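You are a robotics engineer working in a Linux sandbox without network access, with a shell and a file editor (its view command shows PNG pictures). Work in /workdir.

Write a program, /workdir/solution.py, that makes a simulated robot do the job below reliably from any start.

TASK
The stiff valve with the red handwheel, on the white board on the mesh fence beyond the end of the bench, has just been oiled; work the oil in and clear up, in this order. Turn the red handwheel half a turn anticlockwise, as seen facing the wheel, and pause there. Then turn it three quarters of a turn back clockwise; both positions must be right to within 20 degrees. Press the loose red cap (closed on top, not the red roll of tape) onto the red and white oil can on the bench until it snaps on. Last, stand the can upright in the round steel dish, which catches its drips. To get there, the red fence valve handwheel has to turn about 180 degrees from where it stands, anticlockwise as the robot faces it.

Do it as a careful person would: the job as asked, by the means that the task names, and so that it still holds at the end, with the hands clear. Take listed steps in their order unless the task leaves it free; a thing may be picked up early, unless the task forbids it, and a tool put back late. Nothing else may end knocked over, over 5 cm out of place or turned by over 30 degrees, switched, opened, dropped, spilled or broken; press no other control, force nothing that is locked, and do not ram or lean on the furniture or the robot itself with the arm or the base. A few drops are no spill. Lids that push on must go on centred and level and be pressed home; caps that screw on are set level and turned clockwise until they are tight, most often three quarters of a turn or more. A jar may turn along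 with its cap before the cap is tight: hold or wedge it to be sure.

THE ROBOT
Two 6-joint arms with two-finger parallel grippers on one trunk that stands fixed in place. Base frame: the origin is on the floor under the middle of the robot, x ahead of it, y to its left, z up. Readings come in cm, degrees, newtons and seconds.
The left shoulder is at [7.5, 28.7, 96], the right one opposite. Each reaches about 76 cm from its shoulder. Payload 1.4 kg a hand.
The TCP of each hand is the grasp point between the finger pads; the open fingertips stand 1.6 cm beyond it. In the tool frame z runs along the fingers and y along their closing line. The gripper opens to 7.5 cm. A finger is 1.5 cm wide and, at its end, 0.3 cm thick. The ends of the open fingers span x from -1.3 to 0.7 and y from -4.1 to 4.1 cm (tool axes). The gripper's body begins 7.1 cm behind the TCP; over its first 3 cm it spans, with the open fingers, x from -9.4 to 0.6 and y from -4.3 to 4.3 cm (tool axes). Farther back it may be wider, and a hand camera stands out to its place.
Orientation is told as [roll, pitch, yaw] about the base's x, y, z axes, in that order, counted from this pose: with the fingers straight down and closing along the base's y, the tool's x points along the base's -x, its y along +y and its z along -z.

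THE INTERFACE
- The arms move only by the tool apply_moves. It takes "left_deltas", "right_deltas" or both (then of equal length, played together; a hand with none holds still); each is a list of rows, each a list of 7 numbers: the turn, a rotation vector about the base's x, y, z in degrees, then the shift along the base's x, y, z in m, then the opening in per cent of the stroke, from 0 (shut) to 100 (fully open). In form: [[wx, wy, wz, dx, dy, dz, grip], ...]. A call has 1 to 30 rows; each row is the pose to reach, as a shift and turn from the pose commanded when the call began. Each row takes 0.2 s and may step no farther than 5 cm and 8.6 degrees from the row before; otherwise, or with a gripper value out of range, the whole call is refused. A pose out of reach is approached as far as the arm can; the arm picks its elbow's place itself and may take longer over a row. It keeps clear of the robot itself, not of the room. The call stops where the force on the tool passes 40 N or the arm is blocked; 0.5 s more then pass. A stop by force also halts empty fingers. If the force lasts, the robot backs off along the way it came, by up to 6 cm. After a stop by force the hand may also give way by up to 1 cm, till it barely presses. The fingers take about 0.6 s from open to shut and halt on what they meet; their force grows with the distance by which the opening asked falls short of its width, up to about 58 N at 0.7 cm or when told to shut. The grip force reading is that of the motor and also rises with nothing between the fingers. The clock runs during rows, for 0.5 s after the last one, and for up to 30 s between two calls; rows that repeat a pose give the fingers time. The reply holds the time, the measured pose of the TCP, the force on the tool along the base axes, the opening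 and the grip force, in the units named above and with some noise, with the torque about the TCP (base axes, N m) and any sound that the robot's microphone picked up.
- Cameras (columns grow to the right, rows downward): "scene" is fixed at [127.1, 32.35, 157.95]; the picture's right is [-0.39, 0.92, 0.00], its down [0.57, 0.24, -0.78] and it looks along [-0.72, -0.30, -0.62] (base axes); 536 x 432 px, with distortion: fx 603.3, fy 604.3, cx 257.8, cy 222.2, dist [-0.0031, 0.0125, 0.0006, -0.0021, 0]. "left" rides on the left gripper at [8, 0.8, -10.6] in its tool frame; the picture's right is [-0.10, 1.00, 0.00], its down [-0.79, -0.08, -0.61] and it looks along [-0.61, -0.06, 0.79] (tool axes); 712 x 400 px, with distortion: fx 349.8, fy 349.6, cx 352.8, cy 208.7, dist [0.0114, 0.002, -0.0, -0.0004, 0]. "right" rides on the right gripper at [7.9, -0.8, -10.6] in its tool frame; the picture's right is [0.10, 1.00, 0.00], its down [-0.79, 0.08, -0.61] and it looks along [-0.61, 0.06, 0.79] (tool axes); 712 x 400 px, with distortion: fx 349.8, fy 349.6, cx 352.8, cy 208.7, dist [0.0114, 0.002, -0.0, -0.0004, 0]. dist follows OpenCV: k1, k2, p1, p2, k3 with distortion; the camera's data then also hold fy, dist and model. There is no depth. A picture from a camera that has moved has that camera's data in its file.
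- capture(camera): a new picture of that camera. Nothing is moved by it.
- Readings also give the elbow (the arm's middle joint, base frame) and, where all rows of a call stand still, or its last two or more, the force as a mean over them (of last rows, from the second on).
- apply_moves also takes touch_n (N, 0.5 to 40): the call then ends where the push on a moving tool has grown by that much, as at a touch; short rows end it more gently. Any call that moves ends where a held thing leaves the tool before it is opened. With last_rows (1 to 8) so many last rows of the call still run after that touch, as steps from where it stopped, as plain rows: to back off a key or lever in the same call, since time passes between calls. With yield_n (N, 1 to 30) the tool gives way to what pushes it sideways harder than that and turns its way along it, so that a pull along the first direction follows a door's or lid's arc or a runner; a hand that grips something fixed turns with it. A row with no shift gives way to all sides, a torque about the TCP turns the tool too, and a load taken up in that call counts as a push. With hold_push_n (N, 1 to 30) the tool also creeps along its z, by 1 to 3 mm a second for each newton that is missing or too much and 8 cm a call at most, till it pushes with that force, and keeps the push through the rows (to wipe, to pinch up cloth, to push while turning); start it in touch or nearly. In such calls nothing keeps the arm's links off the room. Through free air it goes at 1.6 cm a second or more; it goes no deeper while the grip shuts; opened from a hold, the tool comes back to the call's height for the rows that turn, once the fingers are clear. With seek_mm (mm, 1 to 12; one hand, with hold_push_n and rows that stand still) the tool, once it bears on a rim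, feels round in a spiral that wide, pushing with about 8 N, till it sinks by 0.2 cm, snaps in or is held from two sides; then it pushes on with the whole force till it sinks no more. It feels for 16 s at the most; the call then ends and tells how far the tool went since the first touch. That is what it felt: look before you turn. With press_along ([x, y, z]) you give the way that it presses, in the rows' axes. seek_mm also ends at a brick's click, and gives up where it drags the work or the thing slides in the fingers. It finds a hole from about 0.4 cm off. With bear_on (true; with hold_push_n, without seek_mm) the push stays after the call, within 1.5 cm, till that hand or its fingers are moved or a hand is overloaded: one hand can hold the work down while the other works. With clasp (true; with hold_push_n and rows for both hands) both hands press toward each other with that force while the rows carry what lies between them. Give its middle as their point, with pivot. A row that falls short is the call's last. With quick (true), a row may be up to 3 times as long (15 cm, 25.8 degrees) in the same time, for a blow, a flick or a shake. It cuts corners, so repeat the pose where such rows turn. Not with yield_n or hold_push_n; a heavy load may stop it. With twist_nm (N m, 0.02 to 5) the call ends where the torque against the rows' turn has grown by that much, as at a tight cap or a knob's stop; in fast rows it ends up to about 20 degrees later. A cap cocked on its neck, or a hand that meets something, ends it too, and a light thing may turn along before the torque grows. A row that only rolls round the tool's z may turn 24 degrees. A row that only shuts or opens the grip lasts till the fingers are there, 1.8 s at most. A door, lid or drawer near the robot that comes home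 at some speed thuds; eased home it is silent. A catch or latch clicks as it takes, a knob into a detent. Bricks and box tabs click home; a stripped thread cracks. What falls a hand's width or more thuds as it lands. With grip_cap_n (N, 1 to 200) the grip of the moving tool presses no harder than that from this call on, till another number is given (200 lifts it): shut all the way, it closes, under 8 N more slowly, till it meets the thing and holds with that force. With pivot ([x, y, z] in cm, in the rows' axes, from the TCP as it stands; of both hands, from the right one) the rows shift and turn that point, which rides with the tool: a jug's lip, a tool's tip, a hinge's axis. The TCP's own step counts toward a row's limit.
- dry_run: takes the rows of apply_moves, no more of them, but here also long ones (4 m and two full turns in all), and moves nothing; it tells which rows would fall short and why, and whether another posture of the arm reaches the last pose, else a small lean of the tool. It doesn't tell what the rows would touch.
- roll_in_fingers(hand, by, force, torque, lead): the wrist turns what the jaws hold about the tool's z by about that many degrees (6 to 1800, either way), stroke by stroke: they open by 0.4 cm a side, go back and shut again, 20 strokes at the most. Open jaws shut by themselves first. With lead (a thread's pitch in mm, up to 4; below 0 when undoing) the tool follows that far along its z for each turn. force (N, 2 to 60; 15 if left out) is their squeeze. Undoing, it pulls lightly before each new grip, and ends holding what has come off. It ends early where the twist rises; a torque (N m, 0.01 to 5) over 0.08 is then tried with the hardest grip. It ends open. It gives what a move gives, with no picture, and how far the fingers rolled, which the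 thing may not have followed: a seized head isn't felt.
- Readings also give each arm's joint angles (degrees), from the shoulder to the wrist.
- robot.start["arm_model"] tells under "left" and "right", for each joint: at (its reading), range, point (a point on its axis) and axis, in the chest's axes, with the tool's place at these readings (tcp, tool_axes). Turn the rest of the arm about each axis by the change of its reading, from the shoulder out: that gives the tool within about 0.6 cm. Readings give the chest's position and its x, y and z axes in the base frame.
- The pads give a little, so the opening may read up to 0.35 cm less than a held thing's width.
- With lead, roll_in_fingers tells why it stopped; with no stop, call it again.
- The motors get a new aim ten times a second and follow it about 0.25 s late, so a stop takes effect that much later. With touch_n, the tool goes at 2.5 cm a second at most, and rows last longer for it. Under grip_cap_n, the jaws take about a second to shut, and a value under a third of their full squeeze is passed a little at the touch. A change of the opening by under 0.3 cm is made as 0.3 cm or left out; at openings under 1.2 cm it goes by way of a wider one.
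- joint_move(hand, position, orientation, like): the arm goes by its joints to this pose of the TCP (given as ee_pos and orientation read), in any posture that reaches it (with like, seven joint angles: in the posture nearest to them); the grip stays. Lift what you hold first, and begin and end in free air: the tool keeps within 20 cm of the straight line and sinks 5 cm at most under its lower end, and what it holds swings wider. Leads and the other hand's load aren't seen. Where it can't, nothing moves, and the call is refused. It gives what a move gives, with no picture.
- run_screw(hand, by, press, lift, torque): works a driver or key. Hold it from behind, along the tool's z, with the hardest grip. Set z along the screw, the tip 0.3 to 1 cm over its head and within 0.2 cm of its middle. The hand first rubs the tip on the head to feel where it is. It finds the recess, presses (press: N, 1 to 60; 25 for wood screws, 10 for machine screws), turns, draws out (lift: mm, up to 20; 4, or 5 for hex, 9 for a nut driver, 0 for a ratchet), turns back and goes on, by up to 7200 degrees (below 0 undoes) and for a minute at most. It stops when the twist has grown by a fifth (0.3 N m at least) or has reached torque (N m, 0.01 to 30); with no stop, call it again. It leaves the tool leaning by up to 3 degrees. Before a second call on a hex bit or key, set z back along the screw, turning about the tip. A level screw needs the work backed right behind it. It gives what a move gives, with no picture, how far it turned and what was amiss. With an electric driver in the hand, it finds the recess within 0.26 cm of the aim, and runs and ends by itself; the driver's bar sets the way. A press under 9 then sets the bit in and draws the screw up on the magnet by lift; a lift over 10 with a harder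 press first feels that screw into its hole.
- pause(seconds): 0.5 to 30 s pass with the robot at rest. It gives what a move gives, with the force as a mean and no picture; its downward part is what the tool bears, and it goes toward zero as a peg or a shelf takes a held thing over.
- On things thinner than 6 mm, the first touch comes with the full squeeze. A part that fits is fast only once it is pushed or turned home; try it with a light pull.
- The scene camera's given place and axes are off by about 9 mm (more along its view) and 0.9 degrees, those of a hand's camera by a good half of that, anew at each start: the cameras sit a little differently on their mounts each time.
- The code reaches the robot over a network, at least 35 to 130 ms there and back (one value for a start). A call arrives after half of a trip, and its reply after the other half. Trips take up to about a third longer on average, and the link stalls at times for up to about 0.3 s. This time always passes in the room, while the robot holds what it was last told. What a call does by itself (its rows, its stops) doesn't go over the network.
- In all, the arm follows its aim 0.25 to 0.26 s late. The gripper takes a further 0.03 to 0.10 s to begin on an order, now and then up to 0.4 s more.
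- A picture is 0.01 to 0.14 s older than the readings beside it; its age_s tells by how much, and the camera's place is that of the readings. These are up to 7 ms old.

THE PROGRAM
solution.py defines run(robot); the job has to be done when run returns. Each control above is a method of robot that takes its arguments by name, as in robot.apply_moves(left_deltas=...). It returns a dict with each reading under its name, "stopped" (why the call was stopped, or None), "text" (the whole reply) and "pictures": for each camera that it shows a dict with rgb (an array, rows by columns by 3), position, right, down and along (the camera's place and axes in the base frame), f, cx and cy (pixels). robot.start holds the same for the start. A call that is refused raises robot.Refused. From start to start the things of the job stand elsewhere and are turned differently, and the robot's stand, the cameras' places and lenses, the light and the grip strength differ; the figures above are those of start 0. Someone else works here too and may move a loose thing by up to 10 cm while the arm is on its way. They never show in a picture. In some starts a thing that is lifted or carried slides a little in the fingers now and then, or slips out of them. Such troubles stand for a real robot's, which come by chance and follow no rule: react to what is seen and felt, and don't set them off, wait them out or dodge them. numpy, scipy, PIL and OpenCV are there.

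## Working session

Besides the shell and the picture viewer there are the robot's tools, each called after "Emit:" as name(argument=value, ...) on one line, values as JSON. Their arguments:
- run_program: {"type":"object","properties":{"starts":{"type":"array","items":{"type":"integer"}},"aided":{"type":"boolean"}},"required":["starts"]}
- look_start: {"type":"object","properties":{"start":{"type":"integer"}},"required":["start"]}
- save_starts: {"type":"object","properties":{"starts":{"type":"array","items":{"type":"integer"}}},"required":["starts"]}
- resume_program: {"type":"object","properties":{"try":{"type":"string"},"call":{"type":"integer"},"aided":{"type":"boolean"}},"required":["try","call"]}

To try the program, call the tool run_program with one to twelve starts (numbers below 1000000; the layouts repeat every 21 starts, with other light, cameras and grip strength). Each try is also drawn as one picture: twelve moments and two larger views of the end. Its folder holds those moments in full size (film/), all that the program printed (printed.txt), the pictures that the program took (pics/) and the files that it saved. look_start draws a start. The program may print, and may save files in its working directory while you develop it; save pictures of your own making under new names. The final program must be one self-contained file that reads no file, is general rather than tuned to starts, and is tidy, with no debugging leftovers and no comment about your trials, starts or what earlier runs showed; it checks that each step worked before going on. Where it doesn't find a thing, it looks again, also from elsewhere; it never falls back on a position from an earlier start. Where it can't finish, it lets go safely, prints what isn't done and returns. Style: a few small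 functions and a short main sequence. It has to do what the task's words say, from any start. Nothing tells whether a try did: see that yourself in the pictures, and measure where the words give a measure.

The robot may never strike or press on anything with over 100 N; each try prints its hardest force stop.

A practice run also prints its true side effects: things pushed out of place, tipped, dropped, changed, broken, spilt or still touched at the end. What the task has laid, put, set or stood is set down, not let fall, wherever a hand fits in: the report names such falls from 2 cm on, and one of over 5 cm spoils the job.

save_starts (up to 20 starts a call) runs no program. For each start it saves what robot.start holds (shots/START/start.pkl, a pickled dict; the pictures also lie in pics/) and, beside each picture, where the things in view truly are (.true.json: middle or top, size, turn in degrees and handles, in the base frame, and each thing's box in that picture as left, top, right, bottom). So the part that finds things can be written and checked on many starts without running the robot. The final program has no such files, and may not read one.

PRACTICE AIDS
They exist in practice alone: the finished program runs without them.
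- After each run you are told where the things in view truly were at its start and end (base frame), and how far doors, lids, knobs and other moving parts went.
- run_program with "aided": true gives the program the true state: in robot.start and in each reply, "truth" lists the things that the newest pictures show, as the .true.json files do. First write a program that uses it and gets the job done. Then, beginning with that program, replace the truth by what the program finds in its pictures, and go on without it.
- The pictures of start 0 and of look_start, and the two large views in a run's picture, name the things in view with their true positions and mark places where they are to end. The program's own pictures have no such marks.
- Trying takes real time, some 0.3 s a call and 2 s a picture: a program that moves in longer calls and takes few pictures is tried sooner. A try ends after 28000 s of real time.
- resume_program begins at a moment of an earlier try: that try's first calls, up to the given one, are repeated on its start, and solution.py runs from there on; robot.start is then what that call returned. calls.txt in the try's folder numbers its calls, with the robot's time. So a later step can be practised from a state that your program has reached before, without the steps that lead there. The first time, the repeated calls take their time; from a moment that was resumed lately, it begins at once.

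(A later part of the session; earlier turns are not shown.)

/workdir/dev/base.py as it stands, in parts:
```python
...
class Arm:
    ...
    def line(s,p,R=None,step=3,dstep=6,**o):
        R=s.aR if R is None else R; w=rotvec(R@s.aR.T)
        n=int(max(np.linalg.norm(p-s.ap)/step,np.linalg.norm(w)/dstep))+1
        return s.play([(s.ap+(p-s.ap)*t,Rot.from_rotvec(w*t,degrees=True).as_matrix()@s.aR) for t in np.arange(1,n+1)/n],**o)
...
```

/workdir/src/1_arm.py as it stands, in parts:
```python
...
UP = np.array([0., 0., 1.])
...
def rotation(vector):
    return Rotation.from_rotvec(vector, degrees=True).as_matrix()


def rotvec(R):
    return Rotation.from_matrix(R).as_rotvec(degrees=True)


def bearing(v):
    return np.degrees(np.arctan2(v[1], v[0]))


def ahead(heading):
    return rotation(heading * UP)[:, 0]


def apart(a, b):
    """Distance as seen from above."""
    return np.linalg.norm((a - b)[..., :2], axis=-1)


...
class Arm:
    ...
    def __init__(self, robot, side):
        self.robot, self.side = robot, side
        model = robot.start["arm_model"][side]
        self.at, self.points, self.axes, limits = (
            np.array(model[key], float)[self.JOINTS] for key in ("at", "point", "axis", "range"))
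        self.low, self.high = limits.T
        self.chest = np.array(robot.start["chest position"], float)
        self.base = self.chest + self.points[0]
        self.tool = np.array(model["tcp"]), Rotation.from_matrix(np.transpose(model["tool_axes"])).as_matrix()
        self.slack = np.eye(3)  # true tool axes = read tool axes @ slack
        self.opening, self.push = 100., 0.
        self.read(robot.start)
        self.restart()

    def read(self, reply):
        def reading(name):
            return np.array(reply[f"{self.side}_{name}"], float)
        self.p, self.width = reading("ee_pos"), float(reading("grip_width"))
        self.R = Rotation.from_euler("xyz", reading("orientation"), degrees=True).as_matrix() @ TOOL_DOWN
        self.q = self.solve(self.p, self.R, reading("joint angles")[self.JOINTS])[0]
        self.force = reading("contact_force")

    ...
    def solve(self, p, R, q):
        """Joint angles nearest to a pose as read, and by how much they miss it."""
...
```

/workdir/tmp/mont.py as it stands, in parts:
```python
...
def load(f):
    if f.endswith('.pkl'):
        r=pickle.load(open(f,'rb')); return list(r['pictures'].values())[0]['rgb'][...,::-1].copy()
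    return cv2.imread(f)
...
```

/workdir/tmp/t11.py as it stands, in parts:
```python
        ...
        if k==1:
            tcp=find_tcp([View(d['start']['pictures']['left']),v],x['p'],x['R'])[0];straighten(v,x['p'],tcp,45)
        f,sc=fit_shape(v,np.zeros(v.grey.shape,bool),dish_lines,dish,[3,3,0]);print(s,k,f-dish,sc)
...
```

View /workdir/tmp/m.png

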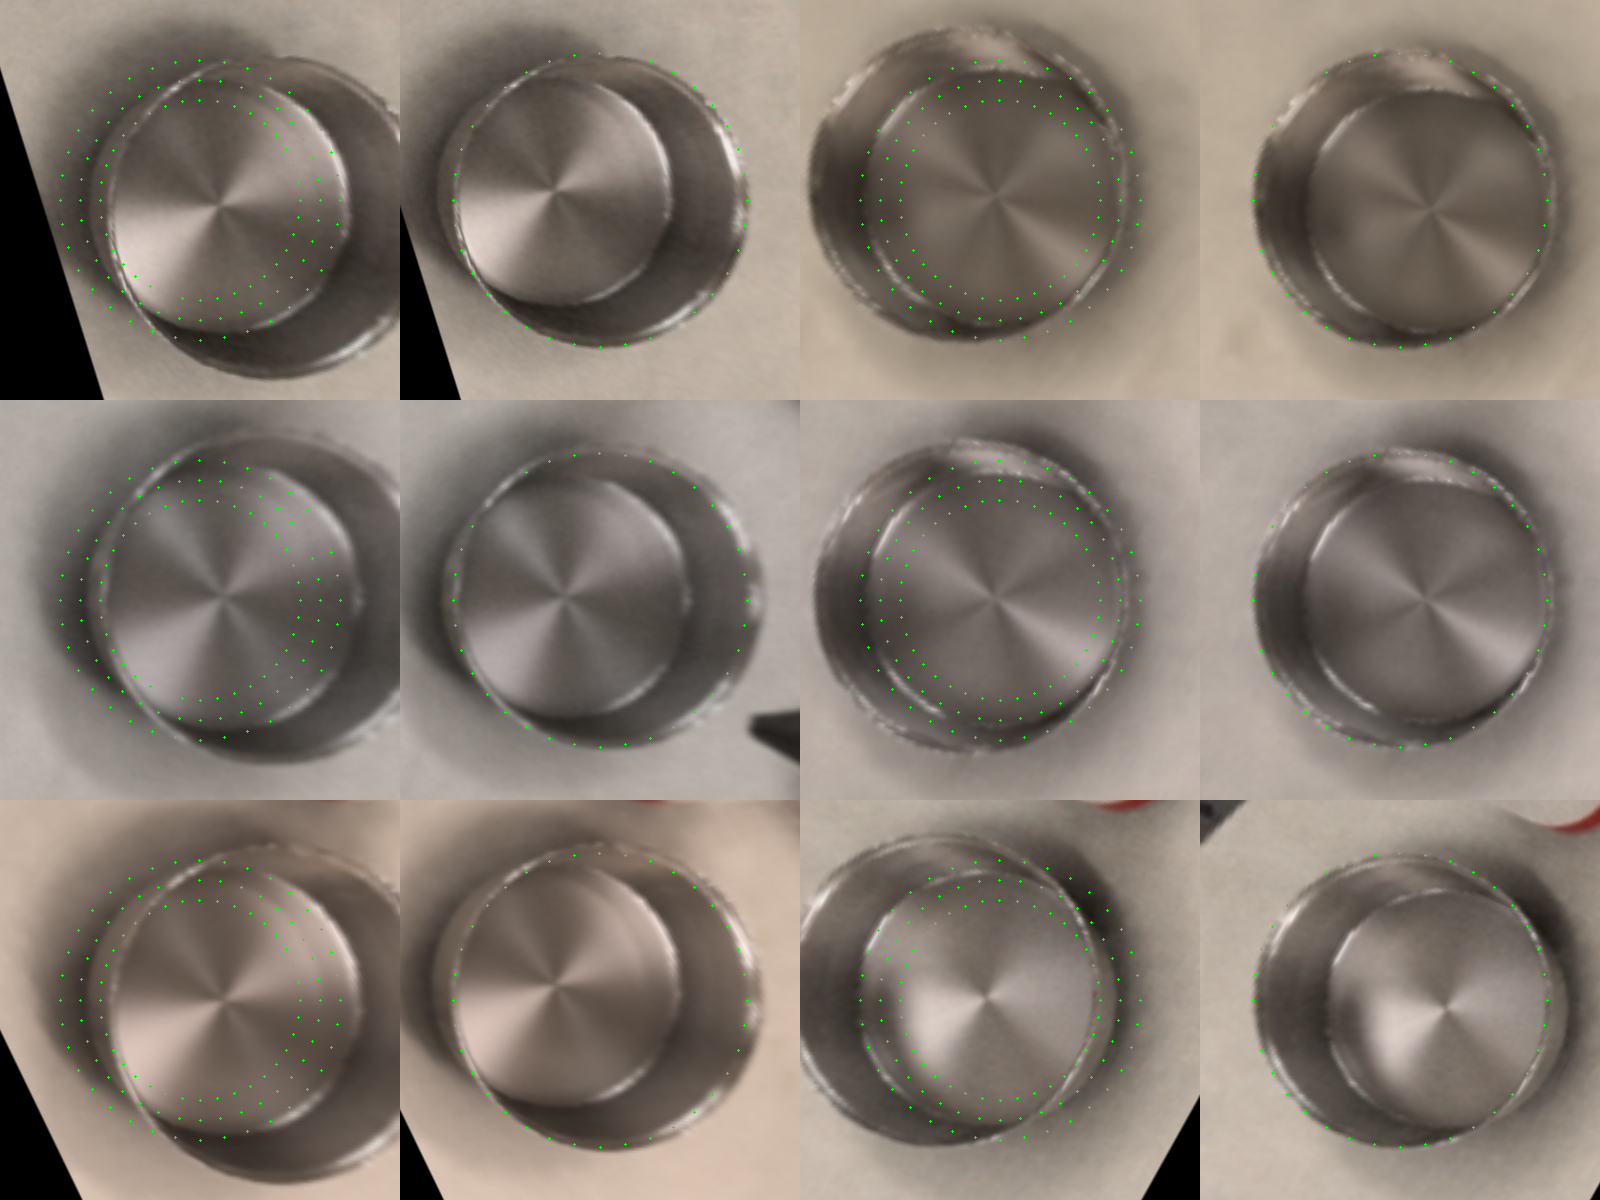

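```bash
cd /workdir; cat > src/2_vision.py <<'E'


# ---------------------------------------------------------------- pictures

class View:
    """A picture without distortion, with the camera's place and axes (right, down, along)."""

    def __init__(self, picture):
        self.K = np.array([[picture["f"], 0, picture["cx"]], [0, picture.get("fy", picture["f"]), picture["cy"]], [0, 0, 1]])
        rgb = np.ascontiguousarray(picture["rgb"])
        maps = cv2.initUndistortRectifyMap(self.K, np.array(picture.get("dist", np.zeros(5)), float), None, self.K,
                                           rgb.shape[1::-1], cv2.CV_32FC1)
        self.rgb = cv2.remap(rgb, *maps, cv2.INTER_LINEAR, borderMode=cv2.BORDER_REPLICATE).astype(np.float32)
        self.grey = self.rgb.mean(2)
        self.place = np.array(picture["position"], float)
        self.axes = Rotation.from_matrix(np.c_[picture["right"], picture["down"], picture["along"]]).as_matrix()
        self.hidden = np.ones(self.grey.shape, bool)
        self.hidden[4:-4, 4:-4] = False
        white = np.median(self.rgb[self.grey >= np.median(self.grey)], 0)
        r, g, b = cv2.split(cv2.GaussianBlur(self.rgb, (0, 0), .8) * (white[1] / white))
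        self.red = (r - g - 1.5 * np.maximum(g - b, 0)) / (r + 12) > .25

    def pixels(self, points):
        c = (points - self.place) @ (self.axes @ self.K.T)
        return np.clip(c[..., :2] / np.maximum(c[..., 2:], 1e-3), -2000, 2000)

    def rays(self, pixels):
        return np.insert(np.asarray(pixels, float), 2, 1, -1) @ np.linalg.inv(self.K).T @ self.axes.T

    def on_plane(self, pixels, point, normal=UP):
        rays = self.rays(pixels)
        return self.place + rays * ((point - self.place) @ normal / (rays @ normal))[..., None]

    def covered(self, points):
        """The pixels that the convex body with these corners covers."""
        mask = np.zeros(self.grey.shape, np.uint8)
        cv2.fillConvexPoly(mask, cv2.convexHull(self.pixels(points).round().astype(np.int32)), 1)
        return mask > 0

    def edges(self, blur, hidden=False):
        """For each pixel, the doubled direction of the gradient as a vector no longer than 1."""
        image = cv2.GaussianBlur(np.sqrt(self.rgb + 5), (0, 0), blur)
        gx, gy = cv2.Sobel(image, -1, 1, 0) / 8, cv2.Sobel(image, -1, 0, 1) / 8
        xx, yy, xy = (gx * gx).mean(2), (gy * gy).mean(2), (gx * gy).mean(2)
        scale = cv2.dilate(xx + yy, np.ones((int(2 * blur) * 2 + 1,) * 2)) + (.1 / blur) ** 2
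        return np.dstack([xx - yy, 2 * xy]) * (~(self.hidden | hidden) / scale)[..., None]

    def red_blobs(self):
        red = cv2.morphologyEx((self.red & ~self.hidden).astype(np.uint8), cv2.MORPH_OPEN, np.ones((3, 3)))
        count, labels, stats, _ = cv2.connectedComponentsWithStats(red)
        return [labels == i for i in range(1, count) if stats[i, cv2.CC_STAT_AREA] >= 100]

    def outline(self, blob):
        """Sub-pixel points on a blob's outer edge, where it isn't hidden."""
        contours = cv2.findContours(blob.astype(np.uint8), cv2.RETR_EXTERNAL, cv2.CHAIN_APPROX_NONE)[0]
        points = max(contours, key=len)[:, 0].astype(float)
        along = np.roll(points, -3, 0) - np.roll(points, 3, 0)
        across = along[:, ::-1] * [-1, 1] / (np.linalg.norm(along, axis=1, keepdims=True) + 1e-6)
        steps = np.arange(-3.5, 3.6, .25)
        probes = points[:, None] + across[:, None] * steps[:, None]
        colours = sample(cv2.GaussianBlur((self.rgb / 64) ** 2.2, (0, 0), .7), probes)
        slope = np.linalg.norm(colours[:, 4:] - colours[:, :-4], axis=2) ** 4 + 1e-15
        points += across * (slope @ steps[2:-2] / slope.sum(1))[:, None]
        return points[sample(~self.hidden, probes).min(1) > .99]


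def sample(image, pixels):
    """The image's values at an n x m array of pixels; 0 outside it."""
    image, pixels = image.astype(np.float32), pixels.astype(np.float32)
    return np.concatenate([cv2.remap(image, pixels[i:i + 30000], None, cv2.INTER_LINEAR)
                           for i in range(0, len(pixels), 30000)])


def grown(mask, pixels):
    return cv2.dilate(mask.astype(np.uint8), np.ones((2 * pixels + 1,) * 2)) > 0


def grid(middle, half, step):
    ticks = [m + step * np.arange(-int(h / step), int(h / step) + 1) for m, h in zip(middle, half)]
    return np.stack(np.meshgrid(*ticks, indexing="ij"), -1)


def room_axes(view, headings):
    """The three directions that most straight lines of the picture follow, starting from level guesses."""
    lines = cv2.createLineSegmentDetector().detect((255 * (view.grey / 255) ** .6).astype(np.uint8))[0].reshape(-1, 2, 2)
    length = np.linalg.norm(lines[:, 0] - lines[:, 1], axis=1)
    lines, weight = lines[length > 9], np.minimum(length[length > 9], 80)
    normals = np.cross(view.rays(lines[:, 0]), view.rays(lines[:, 1]))
    normals /= np.linalg.norm(normals, axis=1, keepdims=True)

    def refined(axes):
        for width in np.radians([5, 5, 4, 4, 3, 3, 2, 2, 1.5, 1.5, 1, 1, 1]):
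            nearest = axes.T[np.abs(normals @ axes).argmin(1)]
            miss, A = (normals * nearest).sum(1), np.cross(nearest, normals)
            w = weight * np.exp(-.5 * (miss / width) ** 2)
            axes = rotation(np.degrees(np.linalg.solve(A.T @ (A * w[:, None]) + 5 * np.eye(3), -A.T @ (w * miss)))) @ axes
        return w.sum() * (axes[2, 2] > np.cos(np.radians(12))), axes

    return max((refined(rotation(h * UP)) for h in headings), key=lambda fit: fit[0])[1]


def fingertip(grey, guess):
    """The topmost pixel of the dark finger that stands under the guessed pixel."""
    u, v = np.round(guess).astype(int)
    box = cv2.GaussianBlur(grey, (0, 0), .7)[v - 40:v + 75, u - 60:u + 60]
    finger = np.percentile(box[-20:], 20)
    dark = (box < finger + .3 * (np.median(box[:35]) - finger)).astype(np.uint8)
    dark = cv2.morphologyEx(dark, cv2.MORPH_OPEN, cv2.getStructuringElement(cv2.MORPH_ELLIPSE, (5, 5)))
    labels = cv2.connectedComponents(dark)[1]
    y, x = np.nonzero(labels == np.bincount(labels[-20:][dark[-20:] > 0], minlength=2).argmax())
    return (u - 60 + x[y < y.min() + 4].mean(), v - 40 + y.min()) if len(y) else guess


class Hand(Arm):
    """An arm with its camera, whose pictures are levelled by the room's lines and tied to the fingertips."""
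    TIPS = np.array([[.65, -3.88, 1.5], [.65, 3.88, 1.5]])
    FINGER = np.array([(.75, 0, 1.55), (.75, .35, 1.55), (-.3, 0, 1.6), (-1.4, 0, .3), (.9, 0, -6.5),
                       (.9, 2.2, -6.5), (-8, 0, -6.5), (-8, 2.2, -6.5), (-3, 2.9, -4.5)])
    RAIL = np.array([(x, y, z) for x in (.9, -5) for y in (-6, 6) for z in (-6.2, -9)])

    def __init__(self, robot, side, room):
        super().__init__(robot, side)
        self.room = room
        view = View(robot.start["pictures"][side])
        self.backdrops = [view.grey]
        self.tcp_in_camera = (self.p - view.place) @ view.axes

    def calibrate(self, view):
        """Finds the TCP from the open fingertips, which alone stay dark in all pictures."""
        self.backdrops.append(view.grey)
        tips = self.p + self.TIPS @ self.R.T
        seen = [fingertip(np.max(self.backdrops, 0), guess) for guess in view.pixels(tips)]
        fit = least_squares(lambda shift: (view.pixels(tips + shift) - seen).ravel(), np.zeros(3))
        if np.abs(fit.fun).max() < 3.5 and np.linalg.norm(fit.x) < 1.8:
            self.tcp_in_camera = (self.p + fit.x - view.place) @ view.axes

    def look(self):
        return self.levelled(View(self.robot.capture(camera=self.side)["pictures"][self.side]))

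    def levelled(self, view):
        if len(self.backdrops) < 4 and self.width > 7.4:
            self.calibrate(view)
        turn = rotation(self.room * UP) @ room_axes(view, self.room + np.array([-4, 0, 4])).T
        if np.linalg.norm(rotvec(turn)) < 12:
            self.slack = self.R.T @ turn @ self.R
        view.tool = self.R @ self.slack
        view.axes = view.tool @ self.R.T @ view.axes
        view.place = self.p - view.axes @ self.tcp_in_camera
        finger = self.FINGER + [0, self.width / 2, 0]
        for part in (finger, finger * [1, -1, 1], self.RAIL):
            view.hidden |= grown(view.covered(self.p + part @ view.tool.T), 4)
        return view


# ---------------------------------------------------------------- finding the things

BENCH = 72.  # height of its top
CAP_HEIGHT, CAP_ON_CAN, CAN_HEIGHT, CAN_RADIUS = 4.6, 15.3, 16.2, 3.3  # CAP_ON_CAN: cap's middle over the can's foot
DISH_HEIGHT, DISH_RADIUS = 4.2, 7.35
CAP_SHAPE = np.vstack([[r * ahead(a) + (h - CAP_HEIGHT / 2) * UP for a in np.arange(0, 360, 7.5)]
                       for r, h in [(3.3, 0), (3.3, 4.25), (3.2, 4.48), (2.95, 4.57)]])
CAN_DOME = [(3.3, 12.85), (3.22, 13.25), (3.05, 13.7), (2.8, 14.1), (2.42, 14.55), (1.97, 14.88)]

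Wheel = namedtuple("Wheel", "middle axis lobes match")
Cap = namedtuple("Cap", "middle axes match")


def fit_wheel(view, blob, axis):
    """Fits a six-lobed wheel on a level axis; lobes is their angle, anticlockwise as one faces it."""
    edge = view.outline(blob)
    if len(edge) < 40 or (view.rays(edge) @ axis).min() < .25:
        return None
    right = np.cross(axis, UP)
    flat = (view.on_plane(edge, view.place + axis, axis) - view.place) @ (right + 1j * UP)

    def misses(x):
        z = flat * x[2] - x[0] - 1j * x[1]
        angle = 6 * (np.angle(z) - x[3])
        return np.abs(z) - 2.31 * (1 + .081 * np.cos(angle) + .024 * np.cos(2 * angle))

    distance = 2.31 / np.abs(flat - flat.mean()).mean()
    hub = flat.mean() * distance
    fit = min((least_squares(misses, [hub.real, hub.imag, distance, angle], loss="cauchy", f_scale=.1, max_nfev=30)
               for angle in np.radians([0, 20, 40])), key=lambda fit: fit.cost)
    x, y, distance, angle = fit.x
    middle = view.place + x * right + y * UP + distance * axis
    sectors = np.angle(flat * distance - x - 1j * y, deg=True)[np.abs(fit.fun) < .08] // 10
    hub_is_red = sample(view.red, view.pixels(middle + CAP_SHAPE[None, :48] * .15)).mean()
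    return Wheel(middle, axis, np.degrees(angle), len(set(sectors)) / 36 * (np.abs(fit.fun) < .15).mean() * (1 - hub_is_red))


def find_wheel(view, axes, base):
    """The red handwheel within an arm's length of base, or None."""
    fits = [fit_wheel(view, blob, axis) for blob in view.red_blobs() for axis in axes]
    fits = [w for w in fits if w and w.match > .3 and np.linalg.norm(w.middle - base) < 80]
    return max(fits, key=lambda w: w.match, default=None)


def fit_cap(view, blob, middle, axes, free):
    """Fits the cap to a red blob; free tells which of x, y, z and its two tilts may change."""
    edge = view.outline(blob)[::2]
    if len(edge) < 12:
        return None

    def pose(x):
        change = np.zeros(6)
        change[free] = x
        return middle + change[:3], axes @ rotation(change[3:])

    def corners(x):
        at, turned = pose(x)
        return at + CAP_SHAPE @ turned.T

    def misses(x):
        pixels = view.pixels(corners(x))
        hull = pixels[cv2.convexHull(pixels.astype(np.float32), returnPoints=False)[:, 0]]
        out = (np.roll(hull, -1, 0) - hull)[:, ::-1] * [1, -1]
        out /= np.linalg.norm(out, axis=1, keepdims=True) + 1e-9
        return np.r_[(edge @ out.T - (hull * out).sum(1)).max(1), .25 * x]

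    x = np.zeros(len(free))
    for scale in (10, 3, 1):
        x = least_squares(misses, x, loss="cauchy", f_scale=scale, max_nfev=20).x
    drawn = view.covered(corners(x)) & ~view.hidden
    return Cap(*pose(x), (drawn & blob).sum() / (drawn | blob).sum() * (np.abs(misses(x)) < 2).mean())


def cap_near(view, middle, axes=np.eye(3), tilts=False):
    """The cap in a close view, about where it is expected, or None."""
    expected = view.covered(middle + CAP_SHAPE @ axes.T)
    blob = max(view.red_blobs(), key=lambda blob: (blob & expected).sum(), default=None)
    if blob is None or not (blob & expected).any():
        return None
    cap = fit_cap(view, blob, middle, axes, [0, 1, 2, 3, 4] if tilts else [0, 1, 2])
    return cap if cap and cap.match > .5 else None


def caps_at(view, height):
    """All red blobs that look like an upright cap with its middle at this height."""
    for blob in view.red_blobs():
        middle = view.on_plane(np.argwhere(blob).mean(0)[::-1], height * UP)
        if (middle - view.place) @ view.axes[:, 2] > 8 and np.linalg.norm(middle[:2]) < 95:
            cap = fit_cap(view, blob, middle, np.eye(3), [0, 1])
            if cap and cap.match > .5:
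                yield cap


def ring(radius, height, first, last, count):
    """Line pieces of a turned thing: radius, height, angle from the eye's side, and their rates."""
    return lambda eye: [(radius, height, a, 0, 0, 1) for a in np.radians(np.linspace(first, last, count))]


def flanks(profile, step):
    """The pieces of a turned profile's two outlines, for an eye at (distance, height)."""
    def pieces(eye):
        for (r0, h0), (r1, h1) in zip(profile, profile[1:]):
            count = int(np.hypot(r1 - r0, h1 - h0) / step) + 1
            for t in (np.arange(count) + .5) / count:
                r, h = r0 + (r1 - r0) * t, h0 + (h1 - h0) * t
                cosine = (r + (r0 - r1) / (h1 - h0) * (h - eye[1])) / eye[0]
                angle, shows = np.arccos(np.clip(cosine, -1, 1)), np.abs(cosine) < 1
                yield from ((r, h, side * angle, (r1 - r0) * shows, (h1 - h0) * shows, 0) for side in (-1, 1))
    return pieces


CAN_TOP = [flanks([(3.3, 8), (3.3, 12.85)], 1), flanks(CAN_DOME, .4), ring(3.3, 12.85, -70, 70, 17),
           flanks([(1.68, 14.95), (1.68, 15.2)], .15), flanks([(.8, 15.3), (.8, 16.1)], .3)]
CAN_LINES = CAN_TOP + [flanks([(3.3, .5), (3.3, 8)], 1), ring(3.27, .05, -70, 70, 9), ring(3.3, 1.3, -70, 70, 5)]
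DISH_LINES = [ring(DISH_RADIUS, 4.15, -175, 175, 36), ring(6.65, .35, 115, 245, 12)]


def line_pixels(view, lines, feet):
    """Where the lines of a turned thing on each of these feet show, and their directions there."""
    to_eye = view.place - feet
    eye = np.linalg.norm(to_eye[:, :2], axis=1), to_eye[:, 2]
    r, h, a, dr, dh, da = np.transpose([np.broadcast_arrays(*piece, eye[0])[:6] for line in lines for piece in line(eye)], (1, 2, 0))
    a = a + np.arctan2(to_eye[:, 1:2], to_eye[:, :1])
    c, s = np.cos(a), np.sin(a)
    points = feet[:, None] + np.stack([r * c, r * s, h], -1)
    pixels = view.pixels(points)
    return pixels, view.pixels(points + .01 * np.stack([dr * c - da * s, dr * s + da * c, dh], -1)) - pixels


def line_match(view, edges, lines, feet):
    pixels, along = line_pixels(view, lines, feet)
    along = (along @ [1, 1j]) ** 2
    return -(sample(edges, pixels) @ [1, -1j] * along / (np.abs(along) + 1e-12)).real.mean(1)


def can_match(view, feet):
    """How well the can's lines, and the red band at its foot, fit on each of these feet."""
    band, label, bench = (sample(view.red & ~view.hidden, line_pixels(view, [ring(r, h, -55, 55, 9)], feet)[0]).mean(1)
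                          for r, h in ((3.3, .6), (3.3, 3.2), (4.3, 0)))
    return line_match(view, view.edges(1.3), CAN_LINES, feet) + .3 * (band - label / 2 - bench)


def dish_match(view, feet):
    return line_match(view, view.edges(1.5), DISH_LINES, feet)


def locate(views, match, least):
    """The spot on the bench that the views together support best, or None."""
    feet = grid([56, 20, BENCH], [28, 42, 0], .5)[:, :, 0]
    maps = [match(view, feet.reshape(-1, 3)).reshape(feet.shape[:2]).astype(np.float32) for view in views]
    support = sum(np.maximum(cv2.dilate(m, np.ones((5, 5))) - .12, 0) for m in maps)
    if support.max() < least:
        return None
    near = apart(feet, feet.reshape(-1, 3)[support.argmax()]) < 2
    return np.average([feet[near][m[near].argmax()] for m in maps], 0, [max(m[near].max() - .12, 0) ** 2 for m in maps])


def can_near(view, foot, within):
    """The can's foot, from its top in a close view, or None."""
    per_pixel, red = np.linalg.norm(foot + 13 * UP - view.place) / view.K[0, 0], grown(view.red, 3)
    for blur, half, step in ((3, within, 4 * per_pixel), (1.5, 8 * per_pixel, 1.6 * per_pixel), (1, 2.4 * per_pixel, .6 * per_pixel)):
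        feet = grid(foot, [half] * 3, step).reshape(-1, 3)
        match = line_match(view, view.edges(blur, red), CAN_TOP, feet)
        foot = feet[match.argmax()]
    return foot if match.max() > .2 else None
E
cat > tmp/t12.py <<'E'
for f in ('1_arm','2_vision'): exec(open(f'src/{f}.py').read())
import pickle,time,glob,sys
np.set_printoptions(precision=1,suppress=True,linewidth=200)
def tr(x,n): return [np.array(t['centre']) for t in x if n in t['name']][0]
def two(v,match,true):
    feet=grid([56,20,BENCH],[28,42,0],.5).reshape(-1,3);m=match(v,feet);near=apart(feet,true)<2
    return '%.2f/%.2f'%(m[near].max(),m[apart(feet,true)>4].max())
for f in sorted(glob.glob('runs/014_*/data.pkl')):
    d=pickle.load(open(f,'rb'))
    class Rb: start=d['start']
    T=d['start']['truth'];w=tr(T,'handwheel');cap=w+[25.6,39.8,5.9];can=tr(T,'oil can');dish=tr(T,'dish')
    room=bearing(room_axes(View(d['start']['pictures']['scene']),range(0,90,10))[:,0])
    H={s:Hand(Rb,s,room) for s in('left','right')};V=[]
    for x in d['shots']:
        v=View(x['pic'])
        if x['cam']!='scene':
            h=H[x['cam']];h.p,h.R=x['p'],x['R'];h.levelled(v)
        else: v.axes=rotation(room*UP)@room_axes(v,[room]).T@v.axes
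        V.append(v)
    t=time.time();W=find_wheel(V[0],[ahead(room+90*k) for k in range(4)],H['right'].base)
    print(f[9:-9],'room %.1f'%room,'tcp',H['left'].tcp_in_camera,H['right'].tcp_in_camera,'wheel',W and (W.middle-w,W.axis,round(W.match,2)),'%.1fs'%(time.time()-t))
    print('   cap',[[((c.middle-cap)[:2].round(1).tolist(),round(float(c.match),2)) for c in caps_at(v,74.3)] for v in V[1:4]])
    t=time.time()
    print('   can',[two(v,can_match,can) for v in V[1:5]],(locate(V[1:4],can_match,.1)-can)[:2],'dish',[two(v,dish_match,dish) for v in V[1:5]],(locate(V[1:4],dish_match,.1)-dish)[:2],'%.1fs'%(time.time()-t))
E
python tmp/t12.py
```

```text
start0 room 45.7 tcp [ 0.   0.2 13.4] [ 0.2  0.1 12.5] wheel None 0.1s
   cap [[], [([-0.6, 0.2], 0.87)], [([0.8, 0.2], 0.86)]]
   can ['0.30/0.23', '0.50/0.26', '0.58/0.30', '0.40/0.21'] [0.3 0.2] dish ['0.34/0.22', '0.46/0.34', '0.44/0.33', '0.26/0.18'] [-0.1  0.1] 3.3s
start1 room 44.5 tcp [ 0.  -0.1 13.3] [ 0.4  0.1 13.3] wheel None 0.1s
   cap [[([0.5, -0.2], 0.93)], [([0.1, 0.6], 0.92)], [([-0.3, 0.9], 0.75)]]
   can ['0.47/0.34', '0.58/0.26', '0.39/0.24', '0.36/0.31'] [0.7 1. ] dish ['0.30/0.21', '0.23/0.20', '0.36/0.26', '0.20/0.21'] [0. 1.] 3.0s
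start11 room 45.0 tcp [-0.1  0.2 13. ] [-0.1 -0.5 13.5] wheel None 0.1s
   cap [[], [([-0.3, 0.0], 0.82)], []]
   can ['0.59/0.24', '0.44/0.32', '0.33/0.25', '0.50/0.21'] [ 0.5 -0.7] dish ['0.32/0.28', '0.30/0.29', '0.49/0.20', '0.49/0.21'] [-0.  -1.3] 3.0s
start2 room 44.2 tcp [ 0.3 -0.6 12.2] [ 0.4  0.3 12.9] wheel None 0.1s
   cap [[], [([0.0, -0.7], 0.85)], [([0.2, 0.3], 0.85)]]
   can ['0.50/0.19', '0.46/0.28', '0.44/0.29', '0.38/0.23'] [ 0.5 -0.2] dish ['0.30/0.24', '0.45/0.34', '0.39/0.19', '0.39/0.18'] [ 0.3 -0.2] 2.8s
start3 room 45.1 tcp [ 0.6 -0.3 13. ] [ 0.2 -0.4 13. ] wheel None 0.1s
   cap [[([-0.3, 0.1], 0.71)], [([-0.3, 0.8], 0.81)], [([0.3, 0.4], 0.73)]]
   can ['0.46/0.29', '0.52/0.31', '0.45/0.23', '0.38/0.20'] [0.2 0.6] dish ['0.30/0.26', '0.27/0.28', '0.28/0.23', '0.26/0.19'] [ 0.9 -0.3] 3.0s
start4 room 45.3 tcp [ 0.1  0.1 13.4] [-0.1 -0.7 13.4] wheel None 0.1s
   cap [[], [([-0.1, 1.3], 0.74)], [([0.4, 0.4], 0.75)]]
   can ['0.57/0.19', '0.47/0.22', '0.59/0.28', '0.58/0.23'] [0.4 0.5] dish ['0.35/0.23', '0.30/0.26', '0.34/0.24', '0.26/0.21'] [0.3 0.4] 3.0s
start5 room 45.9 tcp [ 0.7 -0.2 13.4] [-0.  -0.1 12.8] wheel None 0.1s
   cap [[([0.1, 0.7], 0.85)], [([-0.7, 0.2], 0.86)], [([0.7, -1.2], 0.79)]]
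   can ['0.35/0.35', '0.46/0.31', '0.51/0.25', '0.31/0.33'] [ 0.3 -0.3] dish ['0.33/0.23', '0.24/0.24', '0.34/0.20', '0.22/0.21'] [-0.1 -0.4] 2.9s
start6 room 45.0 tcp [ 0.2  0.  13.3] [-0.  -0.2 13.1] wheel None 0.1s
   cap [[], [([-0.1, -0.2], 0.86)], [([1.4, 1.0], 0.64)]]
   can ['0.61/0.22', '0.60/0.26', '0.41/0.26', '0.53/0.20'] [0.6 0.3] dish ['0.39/0.20', '0.36/0.25', '0.27/0.30', '0.24/0.19'] [ 0.4 -0. ] 2.8s
start7 room 44.7 tcp [ 0.7 -0.1 12.8] [-0.4  0.2 12.4] wheel None 0.1s
   cap [[([-0.3, 0.2], 0.86)], [([0.5, 1.0], 0.89)], [([-1.3, -0.2], 0.83)]]
   can ['0.45/0.37', '0.55/0.28', '0.35/0.25', '0.41/0.31'] [0.3 0.6] dish ['0.27/0.21', '0.26/0.24', '0.37/0.21', '0.27/0.20'] [-0.5  0.1] 2.9s
start8 room 44.5 tcp [-0.3 -0.1 12.8] [-0.5 -0.4 13.3] wheel None 0.1s
   cap [[([-0.5, -0.5], 0.86)], [([0.2, 1.3], 0.88)], [([-0.3, 0.3], 0.87)]]
   can ['0.37/0.31', '0.50/0.30', '0.58/0.26', '0.35/0.26'] [-0.1  0.6] dish ['0.29/0.31', '0.34/0.26', '0.31/0.24', '0.32/0.23'] [0.6 0.2] 2.8s
start9 room 45.5 tcp [-0.3  0.  13.3] [-0.3 -0.4 13.6] wheel (array([-2.6,  2.1,  4.4]), array([ 0.7, -0.7,  0. ]), np.float64(0.37)) 0.1s
   cap [[([0.3, 0.3], 0.9)], [([-0.5, -1.2], 0.6)], [([1.0, -0.5], 0.89)]]
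   can ['0.47/0.25', '0.46/0.30', '0.52/0.32', '0.43/0.30'] [ 0.4 -0.6] dish ['0.29/0.20', '0.34/0.34', '0.30/0.23', '0.29/0.19'] [-0.2 -1.8] 3.0s
```

```bash
cd /workdir; cat > tmp/load.py <<'E'
for f in ('1_arm','2_vision'): exec(open(f'src/{f}.py').read())
import pickle,time,glob,sys
np.set_printoptions(precision=2,suppress=True,linewidth=200)
def tr(x,n): return [np.array(t['centre']) for t in x if n in t['name']][0]
def data():
  for f in sorted(glob.glob('runs/014_*/data.pkl')):
    d=pickle.load(open(f,'rb'))
    class Rb: start=d['start']
    T=d['start']['truth'];w=tr(T,'handwheel');cap=w+[25.6,39.8,5.9];can=tr(T,'oil can');dish=tr(T,'dish')
    room=bearing(room_axes(View(d['start']['pictures']['scene']),range(0,90,10))[:,0])
    H={s:Hand(Rb,s,room) for s in('left','right')};V=[]
    for x in d['shots']:
        v=View(x['pic'])
        if x['cam']!='scene':
            h=H[x['cam']];h.p,h.R=x['p'],x['R'];h.levelled(v)
        else: v.axes=rotation(room*UP)@room_axes(v,[room]).T@v.axes
        V.append(v)
    yield f[9:-9],V,w,cap,can,dish,room,H
E
cat > tmp/t13.py <<'E'
exec(open('tmp/load.py').read())
feet=grid([56,20,BENCH],[28,42,0],.5).reshape(-1,3)
F=[];ims=[]
def spokes(r,h,n): return lambda eye:[(r,h,a,1,0,0) for a in np.radians(np.linspace(0,360,n,endpoint=False))]
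for name,V,w,cap,can,dish,room,H in data():
    u=V[0].pixels(w).astype(int);c=V[0].rgb[u[1]-35:u[1]+35,u[0]-35:u[0]+35,::-1].astype(np.uint8).copy();m=V[0].red[u[1]-35:u[1]+35,u[0]-35:u[0]+35]
    c=cv2.resize(c,None,fx=2.5,fy=2.5,interpolation=cv2.INTER_CUBIC);ims.append(np.vstack([c,cv2.resize(np.dstack([m*255]*3).astype(np.uint8),None,fx=2.5,fy=2.5,interpolation=0)]))
    for v in V[1:5]:
        def val(im,r,h,a,b,n): return sample(im,line_pixels(v,[ring(r,h,a,b,n)],feet)[0])
        g=cv2.GaussianBlur(v.grey,(0,0),1.5);ok=~v.hidden
        def con(o,i,a,b,n):
            O,I=val(g,*o,a,b,n),val(g,*i,a,b,n);return (np.clip((O-I)/(O+I+5)*8,-1,1)*val(ok,*o,a,b,n)*val(ok,*i,a,b,n)).mean(1)
        busy=cv2.GaussianBlur(np.abs(cv2.Laplacian(cv2.GaussianBlur(np.sqrt(v.grey+5),(0,0),1),-1)),(0,0),3)
        f=dict(e15=line_match(v,v.edges(1.5),DISH_LINES,feet),e25=line_match(v,v.edges(2.5),DISH_LINES,feet),
          sp=line_match(v,v.edges(2),[spokes(1.5,.3,16),spokes(2.8,.3,16)],feet),con=con((8.3,4.15),(7,2.4),75,285,22),
          calm=(val((busy<.05)&ok,9.3,4.15,-170,170,30)).mean(1),
          c=line_match(v,v.edges(1.3),CAN_LINES,feet),band=val(v.red&ok,3.3,.6,-55,55,9).mean(1),label=val(v.red&ok,3.3,3.2,-55,55,9).mean(1),bench=val(v.red&ok,4.3,0,-55,55,9).mean(1))
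        F.append((name,f,dish,can))
pickle.dump((feet,F),open('tmp/F.pkl','wb'));cv2.imwrite('tmp/m.png',np.hstack(ims))
E
python tmp/t13.py; cat > tmp/t14.py <<'E'
import pickle,numpy as np
np.set_printoptions(precision=2,suppress=True,linewidth=220)
feet,F=pickle.load(open('tmp/F.pkl','rb'))
def ev(expr,k):
    A=[]
    for x in F:
        m=eval(expr,dict(np=np),x[1]);d=np.linalg.norm((feet-x[k])[:,:2],axis=1);A.append((m[d<2].max(),m[d>5].max()))
    A=np.array(A);print('%-50s'%expr,'true pct',np.percentile(A[:,0],[0,10,50]),'false pct',np.percentile(A[:,1],[50,90,100]),'ratio',np.percentile(A[:,0]/A[:,1],[0,10,50]))
for e in('e15','e25','sp','con','calm','e15+e25','e15+.5*sp','e15+.3*con','e15+.5*sp+.3*con','e15+.5*sp+.3*con+.2*calm','(e15+.5*sp+.3*con)*(.3+calm)','(e15+e25+sp+.6*con)/2','(e15+.3*con)*(.3+calm)'): ev(e,2)
for e in('c','c+.3*(band-label/2-bench)','c*(.3+band)','c*band','c*band*(1-.6*label)','c*band*(1-.6*label)*(1-bench)','c*band*(1-label**2)*(1-bench)'): ev(e,3)
E
python tmp/t14.py
```

```text
e15                                                true pct [0.2  0.24 0.3 ] false pct [0.21 0.29 0.34] ratio [0.96 1.03 1.37]
e25                                                true pct [0.2  0.25 0.33] false pct [0.23 0.32 0.43] ratio [0.92 1.05 1.37]
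sp                                                 true pct [0.   0.09 0.25] false pct [0.23 0.26 0.29] ratio [0.   0.37 1.16]
con                                                true pct [0.31 0.55 0.91] false pct [0.73 0.95 0.96] ratio [0.47 0.59 1.13]
calm                                               true pct [0.   0.38 0.66] false pct [0.93 1.   1.  ] ratio [0.   0.43 0.7 ]
e15+e25                                            true pct [0.41 0.49 0.64] false pct [0.43 0.59 0.77] ratio [0.98 1.08 1.39]
e15+.5*sp                                          true pct [0.2  0.25 0.43] false pct [0.26 0.32 0.41] ratio [0.75 0.95 1.55]
e15+.3*con                                         true pct [0.29 0.39 0.56] false pct [0.35 0.45 0.58] ratio [0.82 0.99 1.36]
e15+.5*sp+.3*con                                   true pct [0.33 0.42 0.67] false pct [0.4  0.46 0.63] ratio [0.82 0.97 1.55]
e15+.5*sp+.3*con+.2*calm                           true pct [0.41 0.49 0.81] false pct [0.43 0.56 0.66] ratio [0.77 0.87 1.76]
(e15+.5*sp+.3*con)*(.3+calm)                       true pct [0.15 0.24 0.62] false pct [0.25 0.37 0.41] ratio [0.47 0.63 2.6 ]
(e15+e25+sp+.6*con)/2                              true pct [0.34 0.43 0.69] false pct [0.4  0.47 0.68] ratio [0.82 0.99 1.57]
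(e15+.3*con)*(.3+calm)                             true pct [0.16 0.23 0.49] false pct [0.23 0.35 0.42] ratio [0.5  0.65 2.22]
c                                                  true pct [0.16 0.19 0.29] false pct [0.23 0.26 0.3 ] ratio [0.67 0.83 1.25]
c+.3*(band-label/2-bench)                          true pct [0.3  0.35 0.46] false pct [0.26 0.32 0.37] ratio [0.94 1.24 1.68]
c*(.3+band)                                        true pct [0.13 0.18 0.26] false pct [0.15 0.22 0.29] ratio [0.54 0.94 2.04]
c*band                                             true pct [0.07 0.11 0.2 ] false pct [0.12 0.17 0.22] ratio [0.51 0.84 1.99]
c*band*(1-.6*label)                                true pct [0.06 0.09 0.17] false pct [0.05 0.07 0.1 ] ratio [1.03 1.7  2.92]
c*band*(1-.6*label)*(1-bench)                      true pct [0.06 0.09 0.17] false pct [0.05 0.07 0.09] ratio [1.03 1.74 3.56]
c*band*(1-label**2)*(1-bench)                      true pct [0.06 0.09 0.19] false pct [0.02 0.05 0.08] ratio [2.37 3.1  7.78]
```

View /workdir/tmp/m.png

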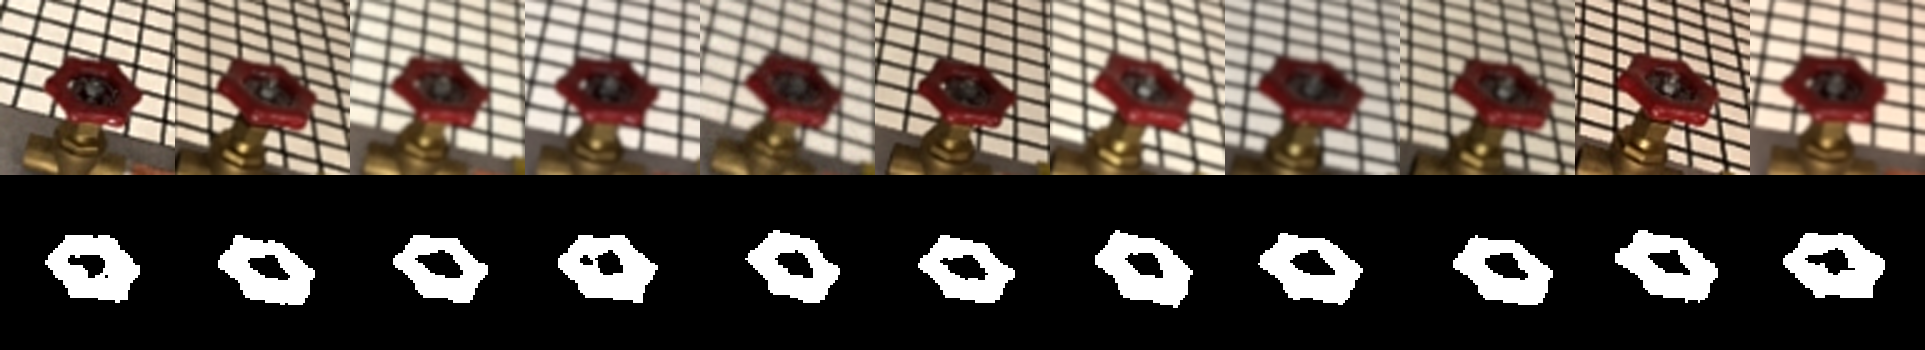

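```bash
cd /workdir; cat > tmp/t14.py <<'E'
import pickle,numpy as np,cv2
np.set_printoptions(precision=2,suppress=True,linewidth=220)
feet,F=pickle.load(open('tmp/F.pkl','rb'))
def ev(expr,k,floor,sets=((0,1,2),(1,2),(0,2),(0,1))):
  out=''
  for S in sets:
    A=[];E=[]
    for i in range(0,len(F),4):
        maps=[eval(expr,dict(np=np),F[i+j][1]).reshape(113,169).astype(np.float32) for j in S]
        m=sum(np.maximum(cv2.dilate(x,np.ones((4,4)))-floor,0) for x in maps).ravel()
        d=np.linalg.norm((feet-F[i][k])[:,:2],axis=1);A.append((m[d<2].max(),m[d>5.5].max()))
    A=np.array(A);out+=' | T%s F%s r%.1f'%(np.percentile(A[:,0],[0,50]),np.percentile(A[:,1],[50,100]),(A[:,0]/A[:,1]).min())
  print('%-34s'%expr,floor,out)
for e,fl in(('e15',.1),('e15+.5*sp',.15),('e15+.5*sp+.3*con',.2),('e15+.5*sp+.15*con',.15),('e15+sp+.3*con',.25),('(e15+.5*sp+.3*con)*(.3+calm)',.1),('(e15+.5*sp)*np.maximum(con,0)',.05),('e15*np.maximum(con,0)',.05),('(e15+.5*sp)*con.clip(0)*(.5+calm)',.05),('e15*con.clip(0)*(.5+calm)',.05)): ev(e,2,fl)
ev('c*band*(1-label**2)*(1-bench)',3,0.02)
E
python tmp/t14.py
```

```text
e15                                0.1  | T[0.55 0.61] F[0.22 0.28] r2.1 | T[0.35 0.43] F[0.18 0.28] r1.6 | T[0.39 0.47] F[0.16 0.23] r2.1 | T[0.33 0.42] F[0.18 0.28] r1.5
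e15+.5*sp                          0.15  | T[0.62 0.76] F[0.19 0.29] r3.3 | T[0.38 0.45] F[0.15 0.26] r2.4 | T[0.52 0.63] F[0.13 0.19] r3.7 | T[0.33 0.44] F[0.16 0.29] r2.0
e15+.5*sp+.3*con                   0.2  | T[1.   1.28] F[0.29 0.47] r3.0 | T[0.49 0.79] F[0.26 0.43] r1.9 | T[0.82 1.01] F[0.24 0.37] r3.1 | T[0.66 0.82] F[0.28 0.43] r2.2
e15+.5*sp+.15*con                  0.15  | T[0.9  1.16] F[0.23 0.39] r3.3 | T[0.47 0.65] F[0.21 0.37] r2.3 | T[0.75 0.87] F[0.21 0.3 ] r3.1 | T[0.55 0.67] F[0.22 0.39] r2.4
e15+sp+.3*con                      0.25  | T[1.06 1.44] F[0.29 0.48] r3.0 | T[0.46 0.77] F[0.26 0.48] r1.8 | T[0.92 1.16] F[0.25 0.39] r3.0 | T[0.67 0.9 ] F[0.29 0.48] r2.2
(e15+.5*sp+.3*con)*(.3+calm)       0.1  | T[1.03 1.45] F[0.29 0.4 ] r3.3 | T[0.52 0.79] F[0.29 0.35] r1.7 | T[0.78 1.32] F[0.21 0.24] r3.7 | T[0.67 0.97] F[0.27 0.31] r2.2
(e15+.5*sp)*np.maximum(con,0)      0.05  | T[0.57 0.83] F[0.12 0.27] r4.1 | T[0.22 0.49] F[0.12 0.27] r1.8 | T[0.46 0.71] F[0.1  0.14] r4.1 | T[0.39 0.53] F[0.12 0.27] r2.9
e15*np.maximum(con,0)              0.05  | T[0.42 0.61] F[0.11 0.23] r3.1 | T[0.21 0.38] F[0.11 0.23] r1.9 | T[0.33 0.45] F[0.05 0.11] r3.7 | T[0.27 0.4 ] F[0.11 0.23] r2.3
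(e15+.5*sp)*con.clip(0)*(.5+calm)  0.05  | T[0.6  0.97] F[0.11 0.18] r4.3 | T[0.23 0.52] F[0.11 0.18] r1.7 | T[0.45 0.95] F[0.04 0.06] r7.7 | T[0.41 0.66] F[0.11 0.18] r2.9
e15*con.clip(0)*(.5+calm)          0.05  | T[0.44 0.68] F[0.1  0.15] r4.1 | T[0.19 0.38] F[0.1  0.15] r1.9 | T[0.33 0.63] F[0.04 0.05] r8.8 | T[0.28 0.45] F[0.1  0.15] r2.6
c*band*(1-label**2)*(1-bench)      0.02  | T[0.35 0.52] F[0.02 0.08] r7.0 | T[0.23 0.36] F[0.02 0.06] r6.4 | T[0.22 0.31] F[0.01 0.03] r17.2 | T[0.2  0.38] F[0.02 0.08] r4.7/workdir/tmp/t14.py:12: RuntimeWarning: divide by zero encountered in divide
  A=np.array(A);out+=' | T%s F%s r%.1f'%(np.percentile(A[:,0],[0,50]),np.percentile(A[:,1],[50,100]),(A[:,0]/A[:,1]).min())
```

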